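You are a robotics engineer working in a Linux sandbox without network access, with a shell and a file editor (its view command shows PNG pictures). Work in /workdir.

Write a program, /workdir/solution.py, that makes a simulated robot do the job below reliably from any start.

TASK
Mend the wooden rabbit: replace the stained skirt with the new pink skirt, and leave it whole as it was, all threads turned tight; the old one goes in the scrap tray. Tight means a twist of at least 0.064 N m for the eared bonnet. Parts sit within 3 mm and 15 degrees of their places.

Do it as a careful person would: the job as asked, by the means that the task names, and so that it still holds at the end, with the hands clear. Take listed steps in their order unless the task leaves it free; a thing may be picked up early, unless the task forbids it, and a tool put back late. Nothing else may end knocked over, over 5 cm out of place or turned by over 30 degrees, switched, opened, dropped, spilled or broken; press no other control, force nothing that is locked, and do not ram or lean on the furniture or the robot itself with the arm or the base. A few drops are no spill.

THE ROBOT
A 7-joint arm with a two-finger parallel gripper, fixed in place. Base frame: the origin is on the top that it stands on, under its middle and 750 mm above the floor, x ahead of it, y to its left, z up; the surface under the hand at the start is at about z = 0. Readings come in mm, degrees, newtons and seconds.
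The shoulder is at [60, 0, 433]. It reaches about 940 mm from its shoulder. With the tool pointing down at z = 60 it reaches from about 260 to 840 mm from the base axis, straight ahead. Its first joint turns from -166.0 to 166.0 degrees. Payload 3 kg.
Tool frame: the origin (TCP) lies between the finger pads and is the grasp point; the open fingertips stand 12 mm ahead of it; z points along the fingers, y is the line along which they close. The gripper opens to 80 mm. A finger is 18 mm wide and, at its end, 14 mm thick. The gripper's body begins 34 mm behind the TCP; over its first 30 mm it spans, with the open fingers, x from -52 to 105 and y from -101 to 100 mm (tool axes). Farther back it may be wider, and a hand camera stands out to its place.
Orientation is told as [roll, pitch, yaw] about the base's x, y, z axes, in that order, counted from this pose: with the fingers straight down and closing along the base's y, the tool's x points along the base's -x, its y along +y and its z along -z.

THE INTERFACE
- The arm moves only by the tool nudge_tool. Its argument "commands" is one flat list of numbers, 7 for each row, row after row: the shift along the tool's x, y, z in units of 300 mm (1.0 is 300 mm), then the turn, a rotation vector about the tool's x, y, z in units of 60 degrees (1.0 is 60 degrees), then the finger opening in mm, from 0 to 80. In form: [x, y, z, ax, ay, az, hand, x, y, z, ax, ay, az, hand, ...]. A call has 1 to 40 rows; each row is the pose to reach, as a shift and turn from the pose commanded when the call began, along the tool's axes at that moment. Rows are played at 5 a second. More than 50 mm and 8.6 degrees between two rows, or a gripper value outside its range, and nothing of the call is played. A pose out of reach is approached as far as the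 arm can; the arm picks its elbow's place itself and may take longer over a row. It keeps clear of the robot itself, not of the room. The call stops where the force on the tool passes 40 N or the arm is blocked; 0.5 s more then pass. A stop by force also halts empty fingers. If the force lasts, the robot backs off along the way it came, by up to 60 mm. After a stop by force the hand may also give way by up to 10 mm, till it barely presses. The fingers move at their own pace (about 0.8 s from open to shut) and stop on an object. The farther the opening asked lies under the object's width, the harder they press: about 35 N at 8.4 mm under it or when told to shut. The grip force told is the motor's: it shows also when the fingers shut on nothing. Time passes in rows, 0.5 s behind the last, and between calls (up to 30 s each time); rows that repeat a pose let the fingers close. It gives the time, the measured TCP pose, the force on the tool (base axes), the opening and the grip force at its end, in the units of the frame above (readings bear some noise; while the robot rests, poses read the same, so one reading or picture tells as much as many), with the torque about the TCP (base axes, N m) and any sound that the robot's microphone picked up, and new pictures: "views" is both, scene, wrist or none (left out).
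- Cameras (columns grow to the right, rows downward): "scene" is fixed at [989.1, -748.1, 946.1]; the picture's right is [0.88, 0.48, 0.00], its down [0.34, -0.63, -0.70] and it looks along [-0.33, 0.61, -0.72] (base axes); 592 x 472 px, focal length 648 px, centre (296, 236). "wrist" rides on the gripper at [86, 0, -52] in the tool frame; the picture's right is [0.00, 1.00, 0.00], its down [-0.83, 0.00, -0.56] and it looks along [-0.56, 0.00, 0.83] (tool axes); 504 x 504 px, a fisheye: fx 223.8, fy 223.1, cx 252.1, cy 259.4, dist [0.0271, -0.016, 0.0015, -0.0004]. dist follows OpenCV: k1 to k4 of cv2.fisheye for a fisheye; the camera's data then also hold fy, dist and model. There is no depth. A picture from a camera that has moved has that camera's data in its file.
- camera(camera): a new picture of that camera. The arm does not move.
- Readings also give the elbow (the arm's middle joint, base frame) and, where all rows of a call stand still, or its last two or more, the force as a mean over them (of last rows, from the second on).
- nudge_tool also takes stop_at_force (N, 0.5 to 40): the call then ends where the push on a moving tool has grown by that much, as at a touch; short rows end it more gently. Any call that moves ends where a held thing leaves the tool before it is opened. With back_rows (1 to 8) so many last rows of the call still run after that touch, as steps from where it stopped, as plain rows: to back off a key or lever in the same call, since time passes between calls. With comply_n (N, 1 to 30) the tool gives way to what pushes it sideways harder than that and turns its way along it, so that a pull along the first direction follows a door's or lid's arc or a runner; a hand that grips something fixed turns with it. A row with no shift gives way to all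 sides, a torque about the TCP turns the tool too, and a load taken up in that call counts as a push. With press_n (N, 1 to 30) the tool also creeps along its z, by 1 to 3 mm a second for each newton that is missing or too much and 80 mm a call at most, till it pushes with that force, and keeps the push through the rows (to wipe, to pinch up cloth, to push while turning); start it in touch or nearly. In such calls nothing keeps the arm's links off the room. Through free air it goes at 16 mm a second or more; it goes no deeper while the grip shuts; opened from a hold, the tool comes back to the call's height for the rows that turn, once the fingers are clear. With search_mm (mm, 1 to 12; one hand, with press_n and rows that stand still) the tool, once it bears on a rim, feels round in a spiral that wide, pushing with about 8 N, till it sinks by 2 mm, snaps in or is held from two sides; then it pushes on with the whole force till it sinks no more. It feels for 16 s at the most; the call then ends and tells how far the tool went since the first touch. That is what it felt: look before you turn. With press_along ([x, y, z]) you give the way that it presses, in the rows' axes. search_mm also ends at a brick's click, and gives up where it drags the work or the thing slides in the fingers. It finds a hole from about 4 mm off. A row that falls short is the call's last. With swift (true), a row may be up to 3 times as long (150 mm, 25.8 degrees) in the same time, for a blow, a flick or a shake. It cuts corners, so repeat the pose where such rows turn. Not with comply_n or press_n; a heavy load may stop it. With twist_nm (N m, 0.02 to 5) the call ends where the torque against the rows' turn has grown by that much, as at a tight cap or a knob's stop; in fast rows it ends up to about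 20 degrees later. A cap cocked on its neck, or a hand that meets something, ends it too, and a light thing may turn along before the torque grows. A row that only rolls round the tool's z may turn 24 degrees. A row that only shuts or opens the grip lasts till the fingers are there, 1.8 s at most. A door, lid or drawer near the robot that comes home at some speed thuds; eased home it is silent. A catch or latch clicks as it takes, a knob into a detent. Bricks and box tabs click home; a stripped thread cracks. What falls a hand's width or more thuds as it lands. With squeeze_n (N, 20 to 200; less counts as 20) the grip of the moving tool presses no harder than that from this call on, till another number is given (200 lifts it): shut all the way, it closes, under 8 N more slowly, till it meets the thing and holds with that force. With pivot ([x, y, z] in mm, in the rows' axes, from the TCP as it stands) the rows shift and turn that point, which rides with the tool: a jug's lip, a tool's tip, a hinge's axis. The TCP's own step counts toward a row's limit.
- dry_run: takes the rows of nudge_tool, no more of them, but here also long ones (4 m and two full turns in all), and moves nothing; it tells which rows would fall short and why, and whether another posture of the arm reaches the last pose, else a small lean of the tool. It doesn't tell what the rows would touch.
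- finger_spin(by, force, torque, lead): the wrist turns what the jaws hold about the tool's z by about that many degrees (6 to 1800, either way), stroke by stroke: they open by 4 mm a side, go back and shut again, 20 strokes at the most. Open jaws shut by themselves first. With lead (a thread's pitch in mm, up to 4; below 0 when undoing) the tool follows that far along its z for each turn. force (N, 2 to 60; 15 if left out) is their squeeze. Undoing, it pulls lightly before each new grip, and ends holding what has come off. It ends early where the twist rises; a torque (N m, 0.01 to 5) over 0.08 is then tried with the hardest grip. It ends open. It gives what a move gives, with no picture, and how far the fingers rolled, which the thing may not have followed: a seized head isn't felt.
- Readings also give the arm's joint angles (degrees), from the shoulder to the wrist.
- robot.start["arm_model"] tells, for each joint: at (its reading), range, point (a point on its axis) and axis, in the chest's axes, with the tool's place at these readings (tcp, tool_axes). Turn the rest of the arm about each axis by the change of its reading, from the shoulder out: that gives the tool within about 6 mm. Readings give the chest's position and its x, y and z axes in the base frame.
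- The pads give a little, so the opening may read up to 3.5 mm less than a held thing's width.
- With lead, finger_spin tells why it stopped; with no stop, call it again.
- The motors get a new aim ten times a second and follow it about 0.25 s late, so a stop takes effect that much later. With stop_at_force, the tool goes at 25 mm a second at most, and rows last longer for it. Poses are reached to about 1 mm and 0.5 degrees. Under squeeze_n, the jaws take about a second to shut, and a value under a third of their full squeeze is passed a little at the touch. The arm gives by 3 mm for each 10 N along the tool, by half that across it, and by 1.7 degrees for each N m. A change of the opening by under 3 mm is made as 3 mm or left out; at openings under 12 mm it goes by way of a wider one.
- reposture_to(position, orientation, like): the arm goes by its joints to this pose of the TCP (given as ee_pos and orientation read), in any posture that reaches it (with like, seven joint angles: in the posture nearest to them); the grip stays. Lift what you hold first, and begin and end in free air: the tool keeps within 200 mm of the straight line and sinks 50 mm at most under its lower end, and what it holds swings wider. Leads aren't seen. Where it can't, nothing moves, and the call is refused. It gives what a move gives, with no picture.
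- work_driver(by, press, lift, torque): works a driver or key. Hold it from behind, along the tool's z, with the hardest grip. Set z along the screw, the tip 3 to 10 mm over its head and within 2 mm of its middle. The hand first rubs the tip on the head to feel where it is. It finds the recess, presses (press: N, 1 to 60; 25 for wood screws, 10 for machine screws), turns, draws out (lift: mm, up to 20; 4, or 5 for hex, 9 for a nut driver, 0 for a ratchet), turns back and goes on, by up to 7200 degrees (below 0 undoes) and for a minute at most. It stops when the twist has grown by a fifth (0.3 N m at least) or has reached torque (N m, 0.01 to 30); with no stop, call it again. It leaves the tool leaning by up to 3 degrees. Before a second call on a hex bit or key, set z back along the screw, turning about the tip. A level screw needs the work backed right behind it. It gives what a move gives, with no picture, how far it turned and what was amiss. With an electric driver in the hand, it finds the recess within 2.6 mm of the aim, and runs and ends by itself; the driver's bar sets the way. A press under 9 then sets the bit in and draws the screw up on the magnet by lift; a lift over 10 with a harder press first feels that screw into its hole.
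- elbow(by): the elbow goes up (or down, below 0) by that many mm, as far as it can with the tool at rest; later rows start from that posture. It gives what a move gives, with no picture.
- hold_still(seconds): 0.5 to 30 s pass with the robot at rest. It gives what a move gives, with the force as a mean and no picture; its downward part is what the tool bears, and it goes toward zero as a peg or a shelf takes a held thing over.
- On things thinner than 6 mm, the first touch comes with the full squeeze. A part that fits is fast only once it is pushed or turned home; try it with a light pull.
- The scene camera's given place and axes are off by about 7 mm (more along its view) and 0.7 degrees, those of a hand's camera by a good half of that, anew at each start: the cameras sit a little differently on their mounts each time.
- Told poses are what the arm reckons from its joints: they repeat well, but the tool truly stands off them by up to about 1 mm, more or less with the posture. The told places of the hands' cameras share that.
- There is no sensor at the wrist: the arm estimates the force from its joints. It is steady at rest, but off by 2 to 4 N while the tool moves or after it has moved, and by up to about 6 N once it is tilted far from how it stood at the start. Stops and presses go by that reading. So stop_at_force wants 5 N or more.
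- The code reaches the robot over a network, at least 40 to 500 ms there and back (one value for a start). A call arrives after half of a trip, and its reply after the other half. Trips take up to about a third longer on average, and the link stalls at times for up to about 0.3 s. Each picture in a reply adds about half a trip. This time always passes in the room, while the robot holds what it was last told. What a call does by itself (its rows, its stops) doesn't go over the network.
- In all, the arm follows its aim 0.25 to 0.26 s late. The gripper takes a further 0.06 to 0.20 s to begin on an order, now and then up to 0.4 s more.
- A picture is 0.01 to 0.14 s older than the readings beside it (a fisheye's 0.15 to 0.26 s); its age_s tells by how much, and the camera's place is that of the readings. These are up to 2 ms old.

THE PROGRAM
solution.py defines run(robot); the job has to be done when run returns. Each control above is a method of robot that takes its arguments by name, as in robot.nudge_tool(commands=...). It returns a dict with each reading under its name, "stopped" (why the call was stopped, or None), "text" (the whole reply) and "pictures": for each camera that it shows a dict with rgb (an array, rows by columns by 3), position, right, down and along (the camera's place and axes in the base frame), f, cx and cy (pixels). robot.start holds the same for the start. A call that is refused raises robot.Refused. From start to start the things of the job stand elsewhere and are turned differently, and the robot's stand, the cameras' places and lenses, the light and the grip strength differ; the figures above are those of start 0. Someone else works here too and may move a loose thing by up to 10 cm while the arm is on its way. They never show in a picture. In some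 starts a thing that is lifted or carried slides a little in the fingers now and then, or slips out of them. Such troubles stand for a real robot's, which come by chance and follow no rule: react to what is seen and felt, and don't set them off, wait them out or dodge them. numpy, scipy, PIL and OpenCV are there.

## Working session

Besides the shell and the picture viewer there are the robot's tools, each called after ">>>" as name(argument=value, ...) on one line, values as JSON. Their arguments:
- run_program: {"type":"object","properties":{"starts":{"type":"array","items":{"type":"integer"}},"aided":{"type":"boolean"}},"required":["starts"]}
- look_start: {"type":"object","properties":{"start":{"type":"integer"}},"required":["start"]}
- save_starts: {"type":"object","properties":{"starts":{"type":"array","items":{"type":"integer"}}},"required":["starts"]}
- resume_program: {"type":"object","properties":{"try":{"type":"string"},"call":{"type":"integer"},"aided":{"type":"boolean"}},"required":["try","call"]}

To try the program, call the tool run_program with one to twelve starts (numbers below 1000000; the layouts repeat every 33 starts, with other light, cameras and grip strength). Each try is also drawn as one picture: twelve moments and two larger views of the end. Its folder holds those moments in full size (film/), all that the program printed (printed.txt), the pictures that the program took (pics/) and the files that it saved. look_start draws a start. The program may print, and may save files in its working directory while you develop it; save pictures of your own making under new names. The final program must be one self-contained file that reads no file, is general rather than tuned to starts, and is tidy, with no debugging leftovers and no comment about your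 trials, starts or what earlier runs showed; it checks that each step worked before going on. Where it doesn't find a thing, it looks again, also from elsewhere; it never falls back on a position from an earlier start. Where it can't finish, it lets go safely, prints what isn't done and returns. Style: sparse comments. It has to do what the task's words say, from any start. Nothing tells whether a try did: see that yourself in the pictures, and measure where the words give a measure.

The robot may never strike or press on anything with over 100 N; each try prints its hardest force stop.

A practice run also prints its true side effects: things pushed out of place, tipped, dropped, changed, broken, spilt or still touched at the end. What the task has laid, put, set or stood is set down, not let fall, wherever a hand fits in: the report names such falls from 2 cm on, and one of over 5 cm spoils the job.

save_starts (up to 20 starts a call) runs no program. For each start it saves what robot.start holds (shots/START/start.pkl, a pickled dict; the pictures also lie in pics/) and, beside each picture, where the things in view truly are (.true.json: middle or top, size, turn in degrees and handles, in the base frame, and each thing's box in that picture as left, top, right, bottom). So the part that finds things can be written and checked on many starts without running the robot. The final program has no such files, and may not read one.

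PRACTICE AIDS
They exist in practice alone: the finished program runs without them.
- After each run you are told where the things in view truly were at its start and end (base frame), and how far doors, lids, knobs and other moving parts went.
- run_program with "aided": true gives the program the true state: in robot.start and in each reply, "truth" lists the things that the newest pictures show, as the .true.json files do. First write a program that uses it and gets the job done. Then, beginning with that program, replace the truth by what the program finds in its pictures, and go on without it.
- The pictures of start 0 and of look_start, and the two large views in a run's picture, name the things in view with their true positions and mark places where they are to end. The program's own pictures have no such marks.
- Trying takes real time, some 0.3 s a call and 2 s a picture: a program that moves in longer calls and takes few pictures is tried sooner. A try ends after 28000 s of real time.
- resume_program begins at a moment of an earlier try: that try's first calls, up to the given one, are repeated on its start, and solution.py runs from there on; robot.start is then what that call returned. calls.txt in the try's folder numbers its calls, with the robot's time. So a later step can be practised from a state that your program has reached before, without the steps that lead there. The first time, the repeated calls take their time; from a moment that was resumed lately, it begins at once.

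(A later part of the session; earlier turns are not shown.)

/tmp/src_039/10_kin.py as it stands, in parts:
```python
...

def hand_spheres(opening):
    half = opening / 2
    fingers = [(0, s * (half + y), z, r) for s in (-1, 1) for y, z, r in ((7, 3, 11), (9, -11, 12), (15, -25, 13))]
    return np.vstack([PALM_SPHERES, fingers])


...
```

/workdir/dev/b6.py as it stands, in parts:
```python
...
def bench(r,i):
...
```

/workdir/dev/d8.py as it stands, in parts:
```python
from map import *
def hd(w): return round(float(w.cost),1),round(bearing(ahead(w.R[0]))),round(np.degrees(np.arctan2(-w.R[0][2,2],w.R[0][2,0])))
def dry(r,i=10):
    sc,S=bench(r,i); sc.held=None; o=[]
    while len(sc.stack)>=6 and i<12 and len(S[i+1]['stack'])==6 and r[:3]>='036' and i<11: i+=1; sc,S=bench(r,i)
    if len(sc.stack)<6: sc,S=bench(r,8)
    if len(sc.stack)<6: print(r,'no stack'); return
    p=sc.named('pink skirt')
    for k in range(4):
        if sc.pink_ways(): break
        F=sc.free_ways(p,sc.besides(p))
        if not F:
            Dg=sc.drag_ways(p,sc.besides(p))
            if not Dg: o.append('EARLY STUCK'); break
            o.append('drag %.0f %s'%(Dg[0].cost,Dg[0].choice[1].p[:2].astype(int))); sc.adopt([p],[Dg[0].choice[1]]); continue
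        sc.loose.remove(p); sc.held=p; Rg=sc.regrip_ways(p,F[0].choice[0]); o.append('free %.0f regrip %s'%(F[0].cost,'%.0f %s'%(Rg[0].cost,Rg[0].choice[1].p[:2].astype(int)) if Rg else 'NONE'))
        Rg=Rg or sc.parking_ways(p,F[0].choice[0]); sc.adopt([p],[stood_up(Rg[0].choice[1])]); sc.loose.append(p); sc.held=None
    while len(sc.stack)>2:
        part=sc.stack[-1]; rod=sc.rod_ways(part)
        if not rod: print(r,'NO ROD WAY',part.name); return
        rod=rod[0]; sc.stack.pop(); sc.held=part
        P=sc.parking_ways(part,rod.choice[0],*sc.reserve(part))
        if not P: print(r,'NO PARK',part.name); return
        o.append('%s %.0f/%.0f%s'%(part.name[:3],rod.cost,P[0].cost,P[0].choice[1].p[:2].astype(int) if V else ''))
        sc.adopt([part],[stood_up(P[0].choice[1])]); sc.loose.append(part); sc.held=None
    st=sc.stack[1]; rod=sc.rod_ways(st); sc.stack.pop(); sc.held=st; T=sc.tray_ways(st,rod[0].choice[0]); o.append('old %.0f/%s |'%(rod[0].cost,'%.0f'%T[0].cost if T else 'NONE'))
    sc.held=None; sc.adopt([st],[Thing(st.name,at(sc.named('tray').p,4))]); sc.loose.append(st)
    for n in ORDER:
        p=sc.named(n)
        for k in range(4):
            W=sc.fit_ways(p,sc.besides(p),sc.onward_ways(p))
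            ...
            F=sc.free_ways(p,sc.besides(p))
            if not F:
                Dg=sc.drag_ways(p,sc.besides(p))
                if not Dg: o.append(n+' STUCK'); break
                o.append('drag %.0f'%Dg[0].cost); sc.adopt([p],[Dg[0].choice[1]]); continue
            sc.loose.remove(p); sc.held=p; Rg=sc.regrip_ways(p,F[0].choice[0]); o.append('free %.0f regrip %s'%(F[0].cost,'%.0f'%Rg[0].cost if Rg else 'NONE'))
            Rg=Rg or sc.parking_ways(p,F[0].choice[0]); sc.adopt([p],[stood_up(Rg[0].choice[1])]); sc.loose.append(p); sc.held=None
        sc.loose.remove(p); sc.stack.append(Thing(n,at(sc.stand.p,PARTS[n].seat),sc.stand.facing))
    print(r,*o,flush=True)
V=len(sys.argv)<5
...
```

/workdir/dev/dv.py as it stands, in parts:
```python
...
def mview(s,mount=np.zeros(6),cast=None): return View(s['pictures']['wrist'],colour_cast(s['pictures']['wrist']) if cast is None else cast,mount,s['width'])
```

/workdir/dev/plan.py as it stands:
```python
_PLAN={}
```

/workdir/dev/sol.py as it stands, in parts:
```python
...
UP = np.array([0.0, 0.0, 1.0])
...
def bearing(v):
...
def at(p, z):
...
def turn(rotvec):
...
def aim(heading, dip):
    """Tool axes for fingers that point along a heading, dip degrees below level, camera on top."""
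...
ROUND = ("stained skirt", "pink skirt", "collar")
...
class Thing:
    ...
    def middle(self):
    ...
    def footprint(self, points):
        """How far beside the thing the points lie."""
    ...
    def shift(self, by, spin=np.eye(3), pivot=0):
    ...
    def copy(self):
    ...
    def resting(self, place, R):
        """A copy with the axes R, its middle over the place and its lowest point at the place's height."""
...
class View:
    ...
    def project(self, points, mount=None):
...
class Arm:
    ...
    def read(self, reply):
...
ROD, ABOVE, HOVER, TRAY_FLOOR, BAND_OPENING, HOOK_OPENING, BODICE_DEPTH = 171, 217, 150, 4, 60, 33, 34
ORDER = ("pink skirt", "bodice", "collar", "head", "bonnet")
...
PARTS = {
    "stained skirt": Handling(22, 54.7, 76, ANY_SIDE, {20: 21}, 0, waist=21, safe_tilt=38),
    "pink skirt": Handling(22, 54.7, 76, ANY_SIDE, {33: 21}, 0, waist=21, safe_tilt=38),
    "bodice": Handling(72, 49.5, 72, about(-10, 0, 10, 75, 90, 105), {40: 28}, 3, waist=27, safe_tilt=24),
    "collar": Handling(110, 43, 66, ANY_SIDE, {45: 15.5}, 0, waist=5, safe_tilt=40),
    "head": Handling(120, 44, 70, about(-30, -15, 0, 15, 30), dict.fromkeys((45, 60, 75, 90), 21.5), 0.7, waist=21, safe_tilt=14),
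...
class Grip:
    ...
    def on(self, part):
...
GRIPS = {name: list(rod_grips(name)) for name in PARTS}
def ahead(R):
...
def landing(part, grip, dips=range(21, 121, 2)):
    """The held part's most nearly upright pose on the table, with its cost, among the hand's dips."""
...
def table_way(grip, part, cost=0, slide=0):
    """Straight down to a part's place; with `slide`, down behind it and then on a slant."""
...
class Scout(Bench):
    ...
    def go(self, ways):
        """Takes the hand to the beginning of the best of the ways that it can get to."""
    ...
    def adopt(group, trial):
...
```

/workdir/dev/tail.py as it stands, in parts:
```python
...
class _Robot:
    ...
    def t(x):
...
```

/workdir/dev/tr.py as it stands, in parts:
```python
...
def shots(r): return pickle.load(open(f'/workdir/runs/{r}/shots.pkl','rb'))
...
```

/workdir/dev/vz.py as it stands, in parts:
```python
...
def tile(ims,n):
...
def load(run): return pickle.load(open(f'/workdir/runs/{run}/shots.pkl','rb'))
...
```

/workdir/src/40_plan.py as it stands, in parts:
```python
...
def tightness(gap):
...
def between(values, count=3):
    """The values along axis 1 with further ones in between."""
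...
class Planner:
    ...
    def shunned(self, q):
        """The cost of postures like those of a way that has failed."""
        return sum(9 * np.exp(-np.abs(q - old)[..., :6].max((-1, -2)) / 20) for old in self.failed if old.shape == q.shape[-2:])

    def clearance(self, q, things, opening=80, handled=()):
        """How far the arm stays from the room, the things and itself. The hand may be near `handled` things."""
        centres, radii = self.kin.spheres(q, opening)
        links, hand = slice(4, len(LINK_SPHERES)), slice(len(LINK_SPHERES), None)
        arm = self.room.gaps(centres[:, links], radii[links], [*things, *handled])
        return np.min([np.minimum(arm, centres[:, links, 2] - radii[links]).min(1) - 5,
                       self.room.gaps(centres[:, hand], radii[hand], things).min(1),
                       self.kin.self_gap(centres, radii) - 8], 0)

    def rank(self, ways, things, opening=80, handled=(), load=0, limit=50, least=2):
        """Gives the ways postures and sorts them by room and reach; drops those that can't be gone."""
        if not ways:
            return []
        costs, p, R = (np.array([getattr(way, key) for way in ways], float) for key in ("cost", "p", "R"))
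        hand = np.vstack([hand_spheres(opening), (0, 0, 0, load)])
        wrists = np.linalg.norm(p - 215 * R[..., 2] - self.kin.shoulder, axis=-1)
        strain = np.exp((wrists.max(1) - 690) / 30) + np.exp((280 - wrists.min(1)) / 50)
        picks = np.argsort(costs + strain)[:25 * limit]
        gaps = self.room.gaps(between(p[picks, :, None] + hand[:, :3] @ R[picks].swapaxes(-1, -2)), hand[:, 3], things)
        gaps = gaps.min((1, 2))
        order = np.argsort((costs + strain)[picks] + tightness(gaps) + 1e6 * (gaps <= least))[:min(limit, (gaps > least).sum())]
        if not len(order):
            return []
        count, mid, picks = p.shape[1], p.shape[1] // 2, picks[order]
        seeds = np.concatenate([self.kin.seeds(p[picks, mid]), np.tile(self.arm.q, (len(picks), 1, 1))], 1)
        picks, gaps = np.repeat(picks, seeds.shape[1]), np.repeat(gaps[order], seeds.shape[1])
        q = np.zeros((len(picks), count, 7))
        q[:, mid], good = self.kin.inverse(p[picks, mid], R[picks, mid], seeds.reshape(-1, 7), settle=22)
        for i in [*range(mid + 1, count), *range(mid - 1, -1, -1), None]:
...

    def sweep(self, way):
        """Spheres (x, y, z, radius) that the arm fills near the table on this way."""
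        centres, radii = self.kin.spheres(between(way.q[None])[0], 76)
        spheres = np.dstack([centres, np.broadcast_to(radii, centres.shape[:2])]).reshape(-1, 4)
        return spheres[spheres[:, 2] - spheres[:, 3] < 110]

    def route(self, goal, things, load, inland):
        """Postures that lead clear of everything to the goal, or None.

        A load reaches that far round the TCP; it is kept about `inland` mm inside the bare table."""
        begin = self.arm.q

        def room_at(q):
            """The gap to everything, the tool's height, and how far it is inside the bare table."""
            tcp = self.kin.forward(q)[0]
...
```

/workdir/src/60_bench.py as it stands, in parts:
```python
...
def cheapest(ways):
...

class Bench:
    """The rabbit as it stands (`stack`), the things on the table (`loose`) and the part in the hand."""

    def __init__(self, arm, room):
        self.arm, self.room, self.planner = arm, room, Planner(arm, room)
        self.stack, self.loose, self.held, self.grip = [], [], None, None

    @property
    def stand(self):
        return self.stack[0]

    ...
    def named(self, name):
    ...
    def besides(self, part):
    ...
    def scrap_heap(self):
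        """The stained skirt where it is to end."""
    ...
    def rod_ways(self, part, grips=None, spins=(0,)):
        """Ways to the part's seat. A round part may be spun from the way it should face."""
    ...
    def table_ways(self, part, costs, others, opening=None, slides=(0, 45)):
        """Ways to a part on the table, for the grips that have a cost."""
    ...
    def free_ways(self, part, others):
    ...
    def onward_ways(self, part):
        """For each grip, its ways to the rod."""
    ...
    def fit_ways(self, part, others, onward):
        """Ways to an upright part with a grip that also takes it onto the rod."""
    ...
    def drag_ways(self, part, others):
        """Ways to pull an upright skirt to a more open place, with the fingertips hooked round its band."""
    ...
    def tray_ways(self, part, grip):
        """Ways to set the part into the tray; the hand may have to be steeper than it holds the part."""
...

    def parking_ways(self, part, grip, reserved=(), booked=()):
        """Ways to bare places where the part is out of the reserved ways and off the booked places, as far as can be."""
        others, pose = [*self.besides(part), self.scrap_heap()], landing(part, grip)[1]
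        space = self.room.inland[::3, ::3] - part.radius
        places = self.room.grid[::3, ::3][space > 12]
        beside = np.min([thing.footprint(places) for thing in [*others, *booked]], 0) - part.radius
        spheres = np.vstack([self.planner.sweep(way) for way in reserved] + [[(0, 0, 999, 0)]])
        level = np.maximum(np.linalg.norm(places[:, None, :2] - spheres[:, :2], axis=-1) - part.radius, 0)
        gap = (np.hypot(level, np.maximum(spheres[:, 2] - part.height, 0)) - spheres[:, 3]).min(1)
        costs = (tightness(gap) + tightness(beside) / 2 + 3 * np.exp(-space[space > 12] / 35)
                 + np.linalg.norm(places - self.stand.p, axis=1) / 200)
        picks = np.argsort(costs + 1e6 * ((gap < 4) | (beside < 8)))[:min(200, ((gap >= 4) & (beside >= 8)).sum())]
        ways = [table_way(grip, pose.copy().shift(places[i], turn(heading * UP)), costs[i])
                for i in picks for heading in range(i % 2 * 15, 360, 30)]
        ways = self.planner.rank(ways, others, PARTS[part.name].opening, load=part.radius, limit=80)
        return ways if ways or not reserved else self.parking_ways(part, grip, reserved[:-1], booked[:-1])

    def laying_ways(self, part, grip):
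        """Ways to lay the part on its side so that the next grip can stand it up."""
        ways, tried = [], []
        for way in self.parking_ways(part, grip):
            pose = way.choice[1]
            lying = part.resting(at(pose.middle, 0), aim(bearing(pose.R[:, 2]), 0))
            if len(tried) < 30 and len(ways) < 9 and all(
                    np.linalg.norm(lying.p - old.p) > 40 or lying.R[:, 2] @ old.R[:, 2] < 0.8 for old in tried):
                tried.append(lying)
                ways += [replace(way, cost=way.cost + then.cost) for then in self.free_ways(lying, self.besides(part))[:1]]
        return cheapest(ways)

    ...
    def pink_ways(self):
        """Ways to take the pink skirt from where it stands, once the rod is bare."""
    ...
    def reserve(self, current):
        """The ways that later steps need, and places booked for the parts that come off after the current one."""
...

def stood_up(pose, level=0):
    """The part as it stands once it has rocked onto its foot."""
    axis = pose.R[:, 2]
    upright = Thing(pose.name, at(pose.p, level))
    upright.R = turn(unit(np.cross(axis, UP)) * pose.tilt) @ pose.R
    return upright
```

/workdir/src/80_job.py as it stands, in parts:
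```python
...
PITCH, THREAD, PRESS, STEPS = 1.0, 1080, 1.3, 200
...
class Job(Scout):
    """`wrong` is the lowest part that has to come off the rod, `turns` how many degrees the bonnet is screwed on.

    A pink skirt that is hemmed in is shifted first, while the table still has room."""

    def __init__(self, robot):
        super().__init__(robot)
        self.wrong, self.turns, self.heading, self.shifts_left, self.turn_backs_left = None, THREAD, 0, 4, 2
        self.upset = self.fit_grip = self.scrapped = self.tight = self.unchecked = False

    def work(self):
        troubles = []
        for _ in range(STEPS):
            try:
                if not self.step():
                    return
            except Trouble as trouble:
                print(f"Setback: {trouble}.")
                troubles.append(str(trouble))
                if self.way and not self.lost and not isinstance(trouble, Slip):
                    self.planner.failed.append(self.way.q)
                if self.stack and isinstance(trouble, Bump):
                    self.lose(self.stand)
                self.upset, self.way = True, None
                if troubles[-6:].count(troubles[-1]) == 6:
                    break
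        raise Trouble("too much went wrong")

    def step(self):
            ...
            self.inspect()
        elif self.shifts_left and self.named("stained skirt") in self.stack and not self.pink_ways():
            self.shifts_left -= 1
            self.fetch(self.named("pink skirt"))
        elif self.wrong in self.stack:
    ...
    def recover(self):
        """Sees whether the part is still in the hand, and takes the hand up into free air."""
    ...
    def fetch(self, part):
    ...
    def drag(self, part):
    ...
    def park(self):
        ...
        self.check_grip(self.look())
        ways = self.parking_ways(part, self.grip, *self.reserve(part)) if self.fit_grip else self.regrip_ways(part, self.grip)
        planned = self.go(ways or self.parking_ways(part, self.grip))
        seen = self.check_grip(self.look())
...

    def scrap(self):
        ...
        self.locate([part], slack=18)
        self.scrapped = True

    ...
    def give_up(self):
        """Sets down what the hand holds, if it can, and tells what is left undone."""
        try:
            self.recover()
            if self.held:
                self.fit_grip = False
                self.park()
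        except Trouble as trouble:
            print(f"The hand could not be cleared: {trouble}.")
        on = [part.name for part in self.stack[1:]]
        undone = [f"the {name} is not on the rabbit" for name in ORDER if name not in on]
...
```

```bash
cd /workdir; python - <<'E'
def sub(f,a,b):
    s=open(f).read(); assert s.count(a)==1,(f,a,s.count(a)); open(f,'w').write(s.replace(a,b))
sub('src/10_kin.py','''

def hand_spheres''','''WRIST_SPHERES = np.array([(0, 0, -140, 47), (0, 0, -200, 50), (0, 0, -255, 50)], float)


def hand_spheres''')
sub('src/40_plan.py','''for old in self.failed if old.shape == q.shape[-2:])''','''for old in self.failed if old.q.shape == q.shape[-2:])''')
sub('src/40_plan.py','np.abs(q - old)','np.abs(q - old.q)')
sub('src/80_job.py','self.planner.failed.append(self.way.q)','self.planner.failed.append(self.way)')
sub('src/40_plan.py','''    def clearance(self''','''    def hand_gaps(self, p, R, things, opening, load=0):
        hand = np.vstack([hand_spheres(opening), WRIST_SPHERES, (0, 0, 0, load)])
        return self.room.gaps(p[..., None, :] + hand[:, :3] @ R.swapaxes(-1, -2), hand[:, 3], things).min(-1)

    def clearance(self''')
sub('src/40_plan.py','''        hand = np.vstack([hand_spheres(opening), (0, 0, 0, load)])
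        wrists''','''        wrists''')
sub('src/40_plan.py','''        gaps = self.room.gaps(between(p[picks, :, None] + hand[:, :3] @ R[picks].swapaxes(-1, -2)), hand[:, 3], things)
        gaps = gaps.min((1, 2))
''','''        gaps = self.hand_gaps(between(p[picks]), between(R[picks]), things, opening, load).min(1)
''')
s=open('src/60_bench.py').read(); a=s.index('    def parking_ways'); b=s.index('    def laying_ways')
s=s[:a]+'''    def parking_places(self, part, others, reserved, booked):
        """Bare places for the part with their costs: high in a reserved way, on a booked place or where a way has failed."""
        places, space = self.room.grid[::2, ::2], self.room.inland[::2, ::2] - part.radius
        beside = np.min([thing.footprint(places) for thing in others], 0) - part.radius
        costs = tightness(beside) / 2 + tightness(space - 4) / 2 + 3 * np.exp(-space / 35) + np.linalg.norm(places - self.stand.p, axis=-1) / 200
        free = (space > 4) & (beside > 8)
        picks = np.argsort(costs[free])[:1200]
        places, costs = places[free][picks], costs[free][picks]
        gaps = [np.full(len(places), 99), *(thing.footprint(places) - part.radius - 4 for thing in booked)]
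        for spheres in map(self.planner.sweep, reserved):
            level = np.maximum(np.linalg.norm(places[:, None, :2] - spheres[:, :2], axis=-1) - part.radius, 0)
            gaps.append((np.hypot(level, np.maximum(spheres[:, 2] - part.height, 0)) - spheres[:, 3]).min(1, initial=99))
        costs += tightness(np.min(gaps, 0)) + 6 * (np.array(gaps) < 4).sum(0)
        return places, costs + sum(9 * (np.linalg.norm(places - old.p[-1], axis=1) < 55) for old in self.planner.failed)

    def parking_ways(self, part, grip, reserved=(), booked=()):
        others, opening = [*self.besides(part), self.scrap_heap()], PARTS[part.name].opening
        places, costs = self.parking_places(part, others, reserved, booked)
        upright = landing(part, grip)[1]
        poses = [upright.copy().shift(0, turn(heading * UP)) for heading in range(0, 360, 10)]
        gaps = np.array([self.planner.hand_gaps(places + p, R, others, opening) for p, R in map(grip.on, poses)])
        rough = costs + tightness(gaps) + np.random.default_rng(0).uniform(0, 4, gaps.shape)
        picks = np.argwhere(gaps > 2)[np.argsort(rough[gaps > 2])[:300]]
        ways = [table_way(grip, poses[i].copy().shift(places[j]), costs[j]) for i, j in picks]
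        return self.planner.rank(ways, others, opening, load=part.radius, limit=130)

'''+s[b:]
open('src/60_bench.py','w').write(s)
E
dev/mk.sh dev/plan.py; cd dev; python - <<'E'
s=open('d8.py').read()
a=s.index('def dry'); b=s.index("    p=sc.named('pink skirt')")
s=s[:a]+'''EARLY=int(os.environ.get('EARLY',1))
def dry(r):
    S=shots(r)['shots']; i=[k for k,s in enumerate(S) if len(s['stack'])==6]
    if not i: print(r,'no stack'); return
    sc,S=bench(r,i[0]+3); sc.held=None; o=[]; t0=time.time()
'''+s[b:]
s=s.replace("        if sc.pink_ways(): break\n        F=sc.free_ways(p,sc.besides(p))\n","        if sc.pink_ways(): break\n        F=sc.free_ways(p,sc.besides(p))\n        if F and not EARLY: break\n").replace("print(r,*o,flush=True)","print(r,*o,'%.0fs'%(time.time()-t0),flush=True)").replace("print(r,'NO PARK'","print(r,*o,'NO PARK'").replace("print(r,'NO ROD WAY'","print(r,*o,'NO ROD WAY'").replace('from map import *','from map import *\nimport os')
open('d8.py','w').write(s)
E
(EARLY=1 python d8.py 039_start63 039_start15 035_start30 036_start15 > /tmp/e1.txt 2>&1 &  EARLY=0 python d8.py 039_start63 039_start15 035_start30 036_start15 > /tmp/e0.txt 2>&1; wait); cat /tmp/e1.txt /tmp/e0.txt
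```

```text
039_start63 free 4 regrip 19 [387  72] bon 7/14 hea 5/15 col 3/7 bod 6/9 old 4/3 | pin 4 bod 12 col 7 free 9 regrip 14 hea 10 bon 20 19s
039_start15 drag 10 [196 254] free 7 regrip 16 [435 287] bon 7/14 hea 6/30 col 1/13 bod 4/35 old 10/3 | free 4 regrip NONE free 4 regrip NONE free 4 regrip NONE free 4 regrip NONE bod 9 col 9 hea 12 bon 13 20s
Traceback (most recent call last):
  File "/workdir/dev/d8.py", line 45, in <module>
    for r in sys.argv[1:]: dry(r)
                           ~~~^^^
  File "/workdir/dev/d8.py", line 31, in dry
    p=sc.named(n)
  File "/workdir/dev/sol.py", line 1146, in named
    return next(thing for thing in [*self.things, self.held] if thing and thing.name == name)
StopIteration
039_start63 bon 7/15 hea 5/6 col 3/7 bod 6/8 old 5/3 | free 4 regrip 20 pin 4 bod 9 col 7 hea 10 bon 18 12s
039_start15 drag 10 [196 254] bon 7/21 hea 6/19 col 1/6 bod 4/8 old 5/3 | free 5 regrip 32 pin 3 bod 9 col 3 hea 15 bon 13 14s
Traceback (most recent call last):
  File "/workdir/dev/d8.py", line 45, in <module>
    for r in sys.argv[1:]: dry(r)
                           ~~~^^^
  File "/workdir/dev/d8.py", line 31, in dry
    p=sc.named(n)
  File "/workdir/dev/sol.py", line 1146, in named
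    return next(thing for thing in [*self.things, self.held] if thing and thing.name == name)
StopIteration
```

```bash
cd /workdir; python - <<'E'
def sub(f,a,b):
    s=open(f).read(); assert s.count(a)==1,(f,a,s.count(a)); open(f,'w').write(s.replace(a,b))
s=open('src/60_bench.py').read(); a=s.index('    def parking_places'); b=s.index('def stood_up')
s=s[:a]+'''    def parking_ways(self, part, grip, others):
        """Ways to bare places, from different sides and spread over the table."""
        others, opening = [*others, self.scrap_heap()], PARTS[part.name].opening
        places, space = self.room.grid[::2, ::2], self.room.inland[::2, ::2] - part.radius
        beside = np.min([thing.footprint(places) for thing in others], 0) - part.radius
        costs = (tightness(beside) + tightness(space - 4)) / 2 + 3 * np.exp(-space / 35)
        costs += np.linalg.norm(places - self.stand.p, axis=-1) / 200
        costs += sum(9 * (np.linalg.norm(places - at(old.p[-1], 0), axis=-1) < 30) for old in self.planner.failed)
        free = (space > 4) & (beside > 8)
        picks = np.argsort(costs[free])[:1500]
        places, costs, upright = places[free][picks], costs[free][picks], landing(part, grip)[1]
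        poses = [upright.copy().shift(0, turn(heading * UP)) for heading in range(0, 360, 10)]
        gaps = np.array([self.planner.hand_gaps(places + p, R, others, opening) for p, R in map(grip.on, poses)])
        options = np.argwhere(gaps > 2)[np.argsort((costs + tightness(gaps))[gaps > 2])]
        keys = np.c_[places[options[:, 1], :2], 10 * options[:, 0]]
        coarse, fine = (np.sort(np.unique(keys // size, axis=0, return_index=True)[1]) for size in ((40, 40, 120), (20, 20, 40)))
        options = options[list(dict.fromkeys([*coarse[:160], *fine]))[:240]]
        ways = [table_way(grip, poses[i].copy().shift(places[j]), costs[j]) for i, j in options]
        return self.planner.rank(ways, others, opening, load=part.radius, limit=240)

    def laying_ways(self, part, grip):
        """Ways to lay the part on its side so that the next grip can stand it up."""
        ways, tried, others = [], [], self.besides(part)
        for way in self.foresee(self.parking_ways(part, grip, others)):
            pose = way.choice[1]
            lying = part.resting(at(pose.middle, 0), aim(bearing(pose.R[:, 2]), 0))
            if len(tried) < 30 and len(ways) < 9 and all(
                    np.linalg.norm(lying.p - old.p) > 40 or lying.R[:, 2] @ old.R[:, 2] < 0.8 for old in tried):
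                tried.append(lying)
                ways += [replace(way, cost=way.cost + then.cost) for then in self.free_ways(lying, others)[:1]]
        return cheapest(ways)

    def regrip_ways(self, part, grip):
        """Ways to set the part down where it can be taken with a better grip."""
        pose, others = landing(part, grip)[1], self.besides(part)
        if pose.tilt > PARTS[part.name].safe_tilt:
            return self.laying_ways(part, grip)
        rods = distinct(self.rod_ways(part))
        if not rods:
            return []
        best = rods[0].choice[0]
        spins = {round(bearing(ahead(best.R)) - bearing(ahead(rod.choice[0].R))): rod.cost for rod in rods[::-1]}
        spins = dict.fromkeys(range(0, 360, 20), 0) if part.name in ROUND else spins
        ways = []
        for then, (spin, cost) in product(distinct(self.foresee(self.parking_ways(part, best, others))), spins.items()):
            goal = then.choice[1]
            spun = turn((goal.facing + spin - stood_up(pose).facing) * UP)
            ways.append(table_way(grip, pose.copy().shift(at(goal.p, 0), spun), then.cost + cost))
        return self.planner.rank(ways, others, 76, load=part.radius, limit=120)

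    def pink_steps(self):
        """The ways to take the pink skirt once the rod is bare; if it is hemmed in, also those to shift it."""
        pink = self.named("pink skirt")
        others = [self.stand, self.scrap_heap(), *(thing for thing in self.loose if thing is not pink)]
        ways = self.table_ways(pink, dict.fromkeys(GRIPS[pink.name], 0), others)
        return [ways] if ways else [self.free_ways(pink, others), self.parking_ways(pink, GRIPS[pink.name][0], others)]

    def foresee(self, ways):
        """Adds to ways that park the held part what its place will cost the steps to come."""
        if not ways or self.wrong not in self.stack:
            return ways
        steps, parks = [ways], [0]
        for part in self.stack[self.stack.index(self.wrong):][::-1]:
            steps.append(self.rod_ways(part))
            if steps[-1] and part is not self.wrong:
                parks.append(len(steps))
                steps.append(self.parking_ways(part, steps[-1][0].choice[0], self.stack[:self.stack.index(part)] + self.loose))
        if self.wrong.name == "stained skirt":
            steps += [self.tray_ways(self.wrong, GRIPS[self.wrong.name][0]), *self.pink_steps(), self.rod_ways(self.named("pink skirt"))]
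        steps = [distinct(step) for step in steps]
        clashes = {(i, j): self.planner.clashes([way.choice[1] for way in steps[i]], steps[j])
                   for i in parks for j in range(i + 1, len(steps)) if steps[i] and steps[j]}
        extras = anneal([np.array([way.cost for way in step] or [0]) for step in steps], clashes)
        extras = dict(zip((way.choice for way in steps[0]), extras))
        return cheapest(replace(way, cost=way.cost + extras[way.choice]) for way in ways)


'''+s[b:]
open('src/60_bench.py','w').write(s)
sub('src/60_bench.py','''class Bench:
    """The rabbit as it stands (`stack`), the things on the table (`loose`) and the part in the hand."""
''','''def distinct(ways):
    """The cheapest way for each choice."""
    return cheapest({way.choice: way for way in cheapest(ways)[::-1]}.values())


def anneal(costs, clashes, chains=150):
    """Seeks one option for each step so that their costs and clashes sum up low.

    Tells for each option of the first step what it adds to the later steps' costs, at best."""
    random = np.random.default_rng(0)
    picks = [random.integers(len(options), size=chains) for options in costs]
    both = {**clashes, **{(j, i): clash.T for (i, j), clash in clashes.items()}}

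    def clashing(step):
        return sum((clash[picks[i]] for (i, j), clash in both.items() if j == step), np.zeros((chains, len(costs[step]))))

    for heat, step in product(np.geomspace(6, 0.05, 30), range(len(costs))):
        totals = costs[step] + clashing(step)
        picks[step] = (totals - heat * random.gumbel(size=totals.shape)).argmin(1)
    later = sum(options[pick] for options, pick in zip(costs[1:], picks[1:]))
    later = later + sum(clash[picks[i], picks[j]] for (i, j), clash in clashes.items() if i)
    extras = (later[:, None] + clashing(0)).min(0)
    return extras - extras.min()


class Bench:
    """The rabbit as it stands (`stack`), the things on the table (`loose`) and the part in the hand.

    `wrong` is the lowest part that has to come off the rod."""
''')
sub('src/60_bench.py','self.stack, self.loose, self.held, self.grip = [], [], None, None','self.stack, self.loose, self.held, self.grip, self.wrong = [], [], None, None, None')
s=open('src/40_plan.py').read(); a=s.index('    def sweep'); b=s.index('    def route')
s=s[:a]+'''    def clashes(self, parts, ways):
        """What it costs to have each of the poses of a part standing in each of the ways."""
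        places, gaps = np.array([part.middle[:2] for part in parts]), []
        for way in ways:
            centres, radii = self.kin.spheres(way.q, 76)
            spheres = np.vstack([np.c_[centres.reshape(-1, 3), np.tile(radii, len(way.q))], (*way.p[-1], 30)])
            spheres = spheres[spheres[:, 2] - spheres[:, 3] < 100]
            level = np.maximum(np.linalg.norm(places[:, None] - spheres[:, :2], axis=-1) - parts[0].radius, 0)
            gaps.append((np.hypot(level, np.maximum(spheres[:, 2] - parts[0].height, 0)) - spheres[:, 3]).min(1, initial=99))
        return (tightness(np.array(gaps)) + 25 * (np.array(gaps) < 4)).T

'''+s[b:]
open('src/40_plan.py','w').write(s)
sub('src/80_job.py','''    """`wrong` is the lowest part that has to come off the rod, `turns` how many degrees the bonnet is screwed on.

    A pink skirt that is hemmed in is shifted first, while the table still has room."""''','''    """`turns` is how many degrees the bonnet is screwed on, `heading` which way the rabbit faced at first."""''')
sub('src/80_job.py','self.wrong, self.turns, self.heading, self.shifts_left, self.turn_backs_left = None, THREAD, 0, 4, 2','self.turns, self.heading, self.drags_left, self.turn_backs_left = THREAD, 0, 4, 2')
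sub('src/80_job.py','''        elif self.shifts_left and self.named("stained skirt") in self.stack and not self.pink_ways():
            self.shifts_left -= 1
            self.fetch(self.named("pink skirt"))''','''        elif self.drags_left and self.named("stained skirt") in self.stack and not self.pink_steps()[0]:
            self.drags_left -= 1
            self.drag(self.named("pink skirt"))''')
sub('src/80_job.py','''        ways = self.parking_ways(part, self.grip, *self.reserve(part)) if self.fit_grip else self.regrip_ways(part, self.grip)
        planned = self.go(ways or self.parking_ways(part, self.grip))''','''        ways = [] if self.fit_grip else self.regrip_ways(part, self.grip)
        planned = self.go(ways or self.foresee(self.parking_ways(part, self.grip, self.things)))''')
E
dev/mk.sh dev/plan.py; cd dev; cat > d8.py <<'E'
from map import *
import os,traceback
def dry(r):
    S=shots(r)['shots']; i=[k for k,s in enumerate(S) if len(s['stack'])==6]
    if not i: print(r,'no stack'); return
    i=[k for k in i[:4] if k<=i[0]+3 and len(S[k]['loose'])==2][-1]
    sc,S=bench(r,i); sc.held=None; o=[]; t0=time.time(); sc.wrong=sc.stack[1]
    P2=lambda w:'%.0f%s'%(w.cost,str(w.choice[1].p[:2].astype(int).tolist()).replace(' ','') if V else '')
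    p=sc.named('pink skirt')
    for k in range(4):
        if sc.pink_steps()[0]: break
        Dg=sc.drag_ways(p,sc.besides(p))
        if not Dg: o.append('EARLY STUCK'); break
        o.append('drag '+P2(Dg[0])); sc.adopt([p],[Dg[0].choice[1]])
    while len(sc.stack)>2:
        part=sc.stack[-1]; rod=sc.rod_ways(part)
        if not rod: print(r,*o,'NO ROD WAY',part.name); return
        rod=rod[0]; sc.stack.pop(); sc.held=part
        P=sc.foresee(sc.parking_ways(part,rod.choice[0],sc.things))
        if not P: print(r,*o,'NO PARK',part.name); return
        o.append('%s %.0f/%s'%(part.name[:3],rod.cost,P2(P[0])))
        sc.adopt([part],[stood_up(P[0].choice[1])]); sc.loose.append(part); sc.held=None
    st=sc.stack[1]; rod=sc.rod_ways(st); sc.stack.pop(); sc.held=st; T=sc.tray_ways(st,rod[0].choice[0]); o.append('old %.0f/%s |'%(rod[0].cost,'%.0f'%T[0].cost if T else 'NONE'))
    sc.held=None; sc.adopt([st],[Thing(st.name,at(sc.named('tray').p,4))]); sc.loose.append(st); sc.wrong=None
    for n in ORDER:
        p=sc.named(n)
        for k in range(3):
            W=sc.fit_ways(p,sc.besides(p),sc.onward_ways(p))
            if W and W[0].cost<22: o.append('%s %.0f'%(n[:3],W[0].cost)); break
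            F=sc.free_ways(p,sc.besides(p))
            if not F:
                if W: o.append('%s %.0f!'%(n[:3],W[0].cost)); break
                Dg=sc.drag_ways(p,sc.besides(p))
                if not Dg: o.append(n+' STUCK'); break
                o.append('drag %.0f'%Dg[0].cost); sc.adopt([p],[Dg[0].choice[1]]); continue
            sc.loose.remove(p); sc.held=p; Rg=sc.regrip_ways(p,F[0].choice[0]); o.append('%sfree %.0f regrip %s'%('(%.0f)'%W[0].cost if W else '',F[0].cost,P2(Rg[0]) if Rg else 'NONE'))
            Rg=Rg or sc.parking_ways(p,F[0].choice[0],sc.things); sc.adopt([p],[stood_up(Rg[0].choice[1])]); sc.loose.append(p); sc.held=None
        sc.loose.remove(p); sc.stack.append(Thing(n,at(sc.stand.p,PARTS[n].seat),sc.stand.facing))
    print(r,*o,'%.0fs'%(time.time()-t0),flush=True)
V=len(sys.argv)<5
for r in sys.argv[1:]:
    try: dry(r)
    except Exception: print(r,traceback.format_exc()[-600:])
E
(python d8.py 039_start63 035_start30 > /tmp/e1.txt 2>&1 &  python d8.py 039_start15 036_start15 > /tmp/e0.txt 2>&1; wait); cat /tmp/e1.txt /tmp/e0.txt
```

```text
039_start63 bon 7/10[527,-96] hea 5/8[248,122] col 3/6[368,13] bod 6/8[397,73] old 5/5 | free 3 regrip 10[417,-97] pin 4 bod 9 col 6 hea 12 bon 11 20s
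035_start30 bon 7/7[588,79] hea 4/8[249,119] col 3/5[389,70] bod 6/8[629,-109] old 3/4 | free 3 regrip 8[418,-90] pin 3 bod 8 col 6 hea 12 bon 12 25s
039_start15 drag 10[196,254] bon 7/7[306,416] hea 6/13[206,57] col 1/6[426,287] bod 4/12[486,337] old 5/3 | free 5 regrip 10[366,216] pin 2 bod 10 col 4 hea 12 bon 11 20s
036_start15 drag 12[196,255] bon 6/7[386,436] hea 7/9[297,416] col 2/7[467,327] bod 5/10[206,57] old 5/4 | free 4 regrip 10[407,256] pin 2 bod 10 col 5 hea 13 bon 9 20s
```

```bash
cd /workdir/dev; L=($(ls ../runs | grep -E "^03[679]_" | grep -v "037_start27\|start15$\|start63")); echo ${#L[@]}; A=(); B=(); for i in "${!L[@]}"; do if ((i%2)); then A+=(${L[i]}); else B+=(${L[i]}); fi; done; (timeout 560 python d8.py ${A[@]} > /tmp/e1.txt 2>&1 & timeout 560 python d8.py ${B[@]} > /tmp/e0.txt 2>&1; wait); cat /tmp/e1.txt /tmp/e0.txt | sort | cut -c1-170
```

```text
30
036_start1 bon 1/4 hea 1/4 col 1/5 bod 3/4 old 2/3 | pin 2 bod 5 col 3 hea 2 bon 3 14s
036_start10 bon 5/10 hea 5/9 col 2/5 bod 3/5 old 4/5 | pin 9 bod 6 col 4 hea 12 bon 9 12s
036_start14 bon 1/3 hea 1/2 col 1/2 bod 3/3 old 1/4 | pin 3 bod 5 col 2 hea 2 bon 2 15s
036_start16 bon 1/5 hea 2/5 col 1/4 bod 1/8 old 3/4 | pin 3 bod 3 col 2 hea 6 bon 4 14s
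036_start17 bon 1/5 hea 1/5 col 1/3 bod 1/3 old 3/3 | pin 2 bod 2 col 2 hea 2 bon 4 15s
036_start19 bon 1/5 hea 1/4 col 1/4 bod 3/6 old 3/4 | pin 2 bod 7 col 3 hea 3 bon 3 15s
036_start3 bon 1/3 hea 1/4 col 1/3 bod 3/3 old 3/4 | pin 1 bod 5 col 2 hea 3 bon 2 15s
036_start5 bon 1/6 hea 0/5 col 1/4 bod 3/4 old 3/3 | pin 3 bod 6 col 2 hea 1 bon 2 15s
036_start6 bon 1/4 hea 0/3 col 1/4 bod 4/3 old 4/4 | pin 2 bod 5 col 2 hea 1 bon 2 15s
036_start7 bon 2/7 hea 2/8 col 1/5 bod 2/4 old 4/4 | pin 8 bod 5 col 4 hea 6 bon 4 14s
036_start9 bon 1/4 hea 1/3 col 1/4 bod 1/3 old 3/4 | pin 2 bod 3 col 2 hea 2 bon 3 14s
037_start20 bon 1/4 hea 1/3 col 1/3 bod 3/3 old 4/3 | pin 2 bod 5 col 2 hea 2 bon 2 15s
037_start21 bon 1/2 hea 1/2 col 1/3 bod 1/3 old 2/4 | pin 1 bod 3 col 2 hea 2 bon 2 15s
037_start22 bon 1/3 hea 1/3 col 1/2 bod 2/2 old 2/3 | pin 2 bod 4 col 2 hea 2 bon 2 16s
037_start23 bon 1/5 hea 0/4 col 1/2 bod 2/2 old 2/4 | pin 3 bod 4 col 2 hea 2 bon 3 15s
037_start24 bon 1/3 hea 1/4 col 1/4 bod 2/4 old 4/4 | pin 3 bod 4 col 2 hea 1 bon 2 16s
037_start25 bon 1/3 hea 1/2 col 1/2 bod 3/3 old 2/4 | pin 1 bod 4 col 2 hea 2 bon 2 19s
037_start26 bon 1/3 hea 1/2 col 1/3 bod 2/3 old 2/4 | pin 1 bod 4 col 2 hea 2 bon 2 19s
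037_start28 bon 1/4 hea 0/3 col 1/3 bod 4/3 old 2/3 | pin 1 bod 5 col 2 hea 2 bon 2 18s
037_start29 bon 1/3 hea 1/3 col 1/3 bod 2/3 old 6/3 | pin 1 bod 4 col 2 hea 1 bon 1 19s
037_start31 bon 1/3 hea 1/2 col 1/2 bod 3/2 old 1/4 | pin 6 bod 4 col 2 hea 2 bon 2 18s
037_start32 bon 1/4 hea 1/5 col 1/3 bod 2/3 old 3/4 | pin 1 bod 3 col 2 hea 4 bon 2 17s
039_start14 bon 1/3 hea 1/3 col 1/2 bod 3/3 old 2/4 | pin 3 bod 5 col 2 hea 2 bon 2 17s
039_start17 bon 1/5 hea 1/5 col 1/3 bod 1/3 old 3/4 | pin 2 bod 2 col 2 hea 2 bon 4 16s
039_start19 bon 1/5 hea 1/5 col 1/5 bod 3/4 old 3/3 | pin 2 bod 6 col 3 hea 2 bon 3 15s
039_start27 bon 1/3 hea 1/3 col 1/2 bod 1/3 old 2/3 | pin 1 bod 4 col 2 hea 3 bon 2 17s
039_start41 bon 6/7 hea 6/7 col 2/5 bod 3/6 old 2/4 | free 4 regrip 6 pin 1 bod 8 col 5 hea 10 bon 11 28s
039_start45 bon 2/4 hea 0/4 col 1/3 bod 3/3 old 2/3 | free 1 regrip 3 pin 2 bod 4 col 2 hea 2 bon 3 31s
039_start5 bon 1/6 hea 1/5 col 1/4 bod 3/4 old 3/4 | pin 1 bod 6 col 3 hea 2 bon 2 16s
039_start6 bon 1/2 hea 0/3 col 1/4 bod 4/3 old 4/4 | pin 2 bod 5 col 2 hea 1 bon 2 16s
```

```bash
cd /workdir/dev; cat > d16.py <<'E'
from map import *
import glob
for f in sorted(glob.glob('/workdir/runs/0[23]*/shots.pkl')):
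    r=f.split('/')[-2]
    try: S=pickle.load(open(f,'rb'))['shots']
    except Exception: continue
    T=[(i,round(t['tilt'])) for i,s in enumerate(S) for t in (s.get('truth') or []) if t['name']=='ruff collar' and t['tilt']>60]
    if T: print(r,len(S),T[:2],T[-1])
E
python d16.py | head -30
```

```text
036_start1 96 [(29, 180), (30, 180)] (95, 180)
```

```bash
cd /workdir/dev; cat > d16.py <<'E'
from map import *
def crops(r,want):
    S=shots(r)['shots']; o=[]
    for i,s in enumerate(S):
        for t in s['truth'] or []:
            if t['name']=='ruff collar' and want(t) and t['centre'][2]<30:
                v=mview(s,s['mount'],s['cast']); d=np.linalg.norm(v.origin-t['centre']); c=v.project(np.array([t['centre']],float))[0]; h=int(34*224/d)
                if h<c[0]<504-h and h<c[1]<400-h: o.append((d,cv2.resize(cv2.getRectSubPix(s['pictures']['wrist']['rgb'][...,::-1].copy(),(2*h,2*h),tuple(c)),(250,250),interpolation=cv2.INTER_CUBIC)))
    return [im for d,im in sorted(o,key=lambda x:x[0])[:6]]
A=crops('036_start1',lambda t:t['tilt']>150); B=(crops('037_start22',lambda t:t['tilt']<10)[:3]+crops('036_start3',lambda t:t['tilt']<10))[:6]
n=min(len(A),len(B)); out(np.vstack([np.hstack(A[:n]),np.hstack(B[:n])]),'m')
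print([t for t in shots('036_start1')['shots'][95]['truth'] if t['name']=='ruff collar'])
E
python d16.py
```

```text
[{'name': 'ruff collar', 'centre': [716.0, -56.0, 115.0], 'size': [44.0, 44.0, 10.0], 'yaw': -117.0, 'tilt': 180, 'foot_top_z': [110.0, 120.0]}]
```

View /workdir/view/m.png

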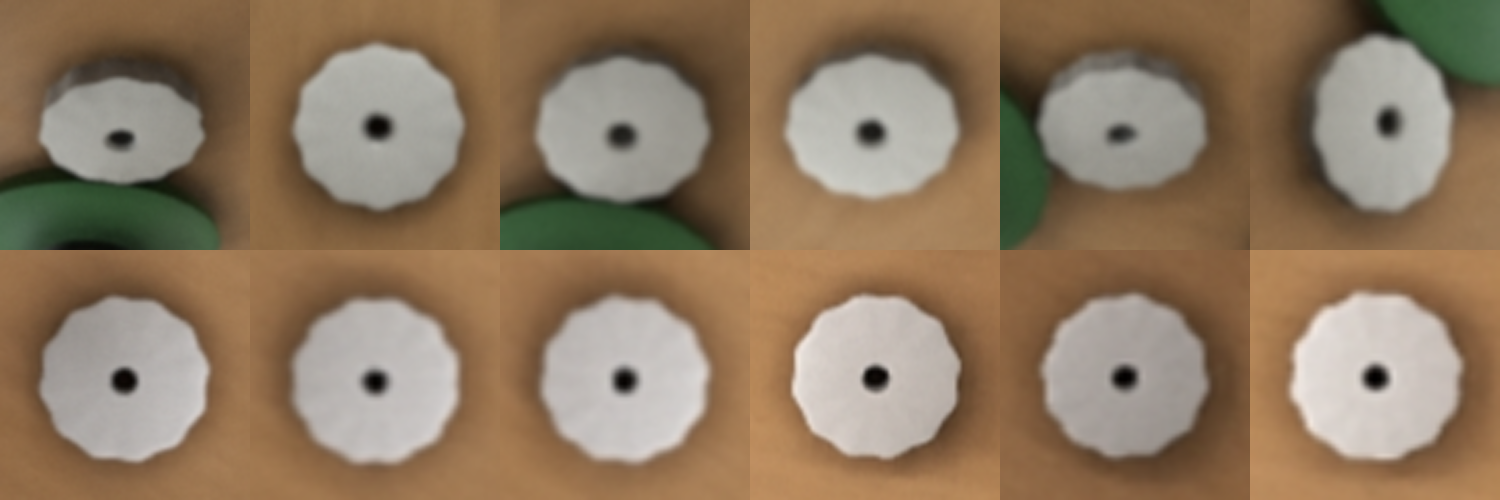

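```bash
cd /workdir; python - <<'E'
def sub(f,a,b):
    s=open(f).read(); assert s.count(a)==1,(f,a,s.count(a)); open(f,'w').write(s.replace(a,b))
sub('src/80_job.py','''        """Sets down what the hand holds, if it can, and tells what is left undone."""
        try:
            self.recover()
            if self.held:
                self.fit_grip = False
                self.park()
        except Trouble as trouble:
            print(f"The hand could not be cleared: {trouble}.")
''','''        """Sets down what the hand holds, on the table or else in the tray, and tells what is left undone."""
        self.wrong = None
        for set_down in (self.park, self.scrap, self.park):
            try:
                self.recover()
                if self.held:
                    set_down()
            except Trouble as trouble:
                print(f"Setback while clearing the hand: {trouble}.")
''')
sub('src/80_job.py','        self.scrapped = True','        self.scrapped |= part.name == "stained skirt"')
E
cat dev/throw.py | head -50; dev/mk.sh dev/throw.py dev/plan.py
```

```text
import os as _os
_START=int(_os.getcwd().split('start')[-1]) if 'start' in _os.getcwd() else -1
_CAP=2300
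def _HOOK(j):
    if _S['t']>_CAP: _log('TIME CAP'); print('TIME CAP'); return False
    todo=_PLAN.get(_START,{})
    if j.held and not j.upset and not j.lost and j.fit_grip and j.held.name in todo and j.held.name==j.next_part():
        part=j.held; dip,height=todo.pop(part.name); arm=j.arm; _log('DROP',part.name,dip,height)
        pose=landing(part,j.grip,[dip])[1].shift(height*UP); others=j.besides(part)
        G=j.room.grid[::4,::4].reshape(-1,3); room=np.minimum(j.room.inland[j.room.cells(G)],np.min([t.footprint(G) for t in others],0)+20)
        G,room=G[np.argsort(-room)[:40]],np.sort(room)[::-1][:40]
        ways=[table_way(j.grip,pose.copy().shift(g,turn(h*UP)),-r/15) for g,r in zip(G,room) for h in range(0,360,30)]
        ways=j.planner.rank(ways,others,80,load=35,limit=150)
        if not ways: _log('DROP impossible'); return None
        way=j.go(ways); arm.reach(way.p[2]); arm.least=-1; arm.fingers(80); j.track(); j.lose(j.held); j.held=None; j.upset=True; return True
```

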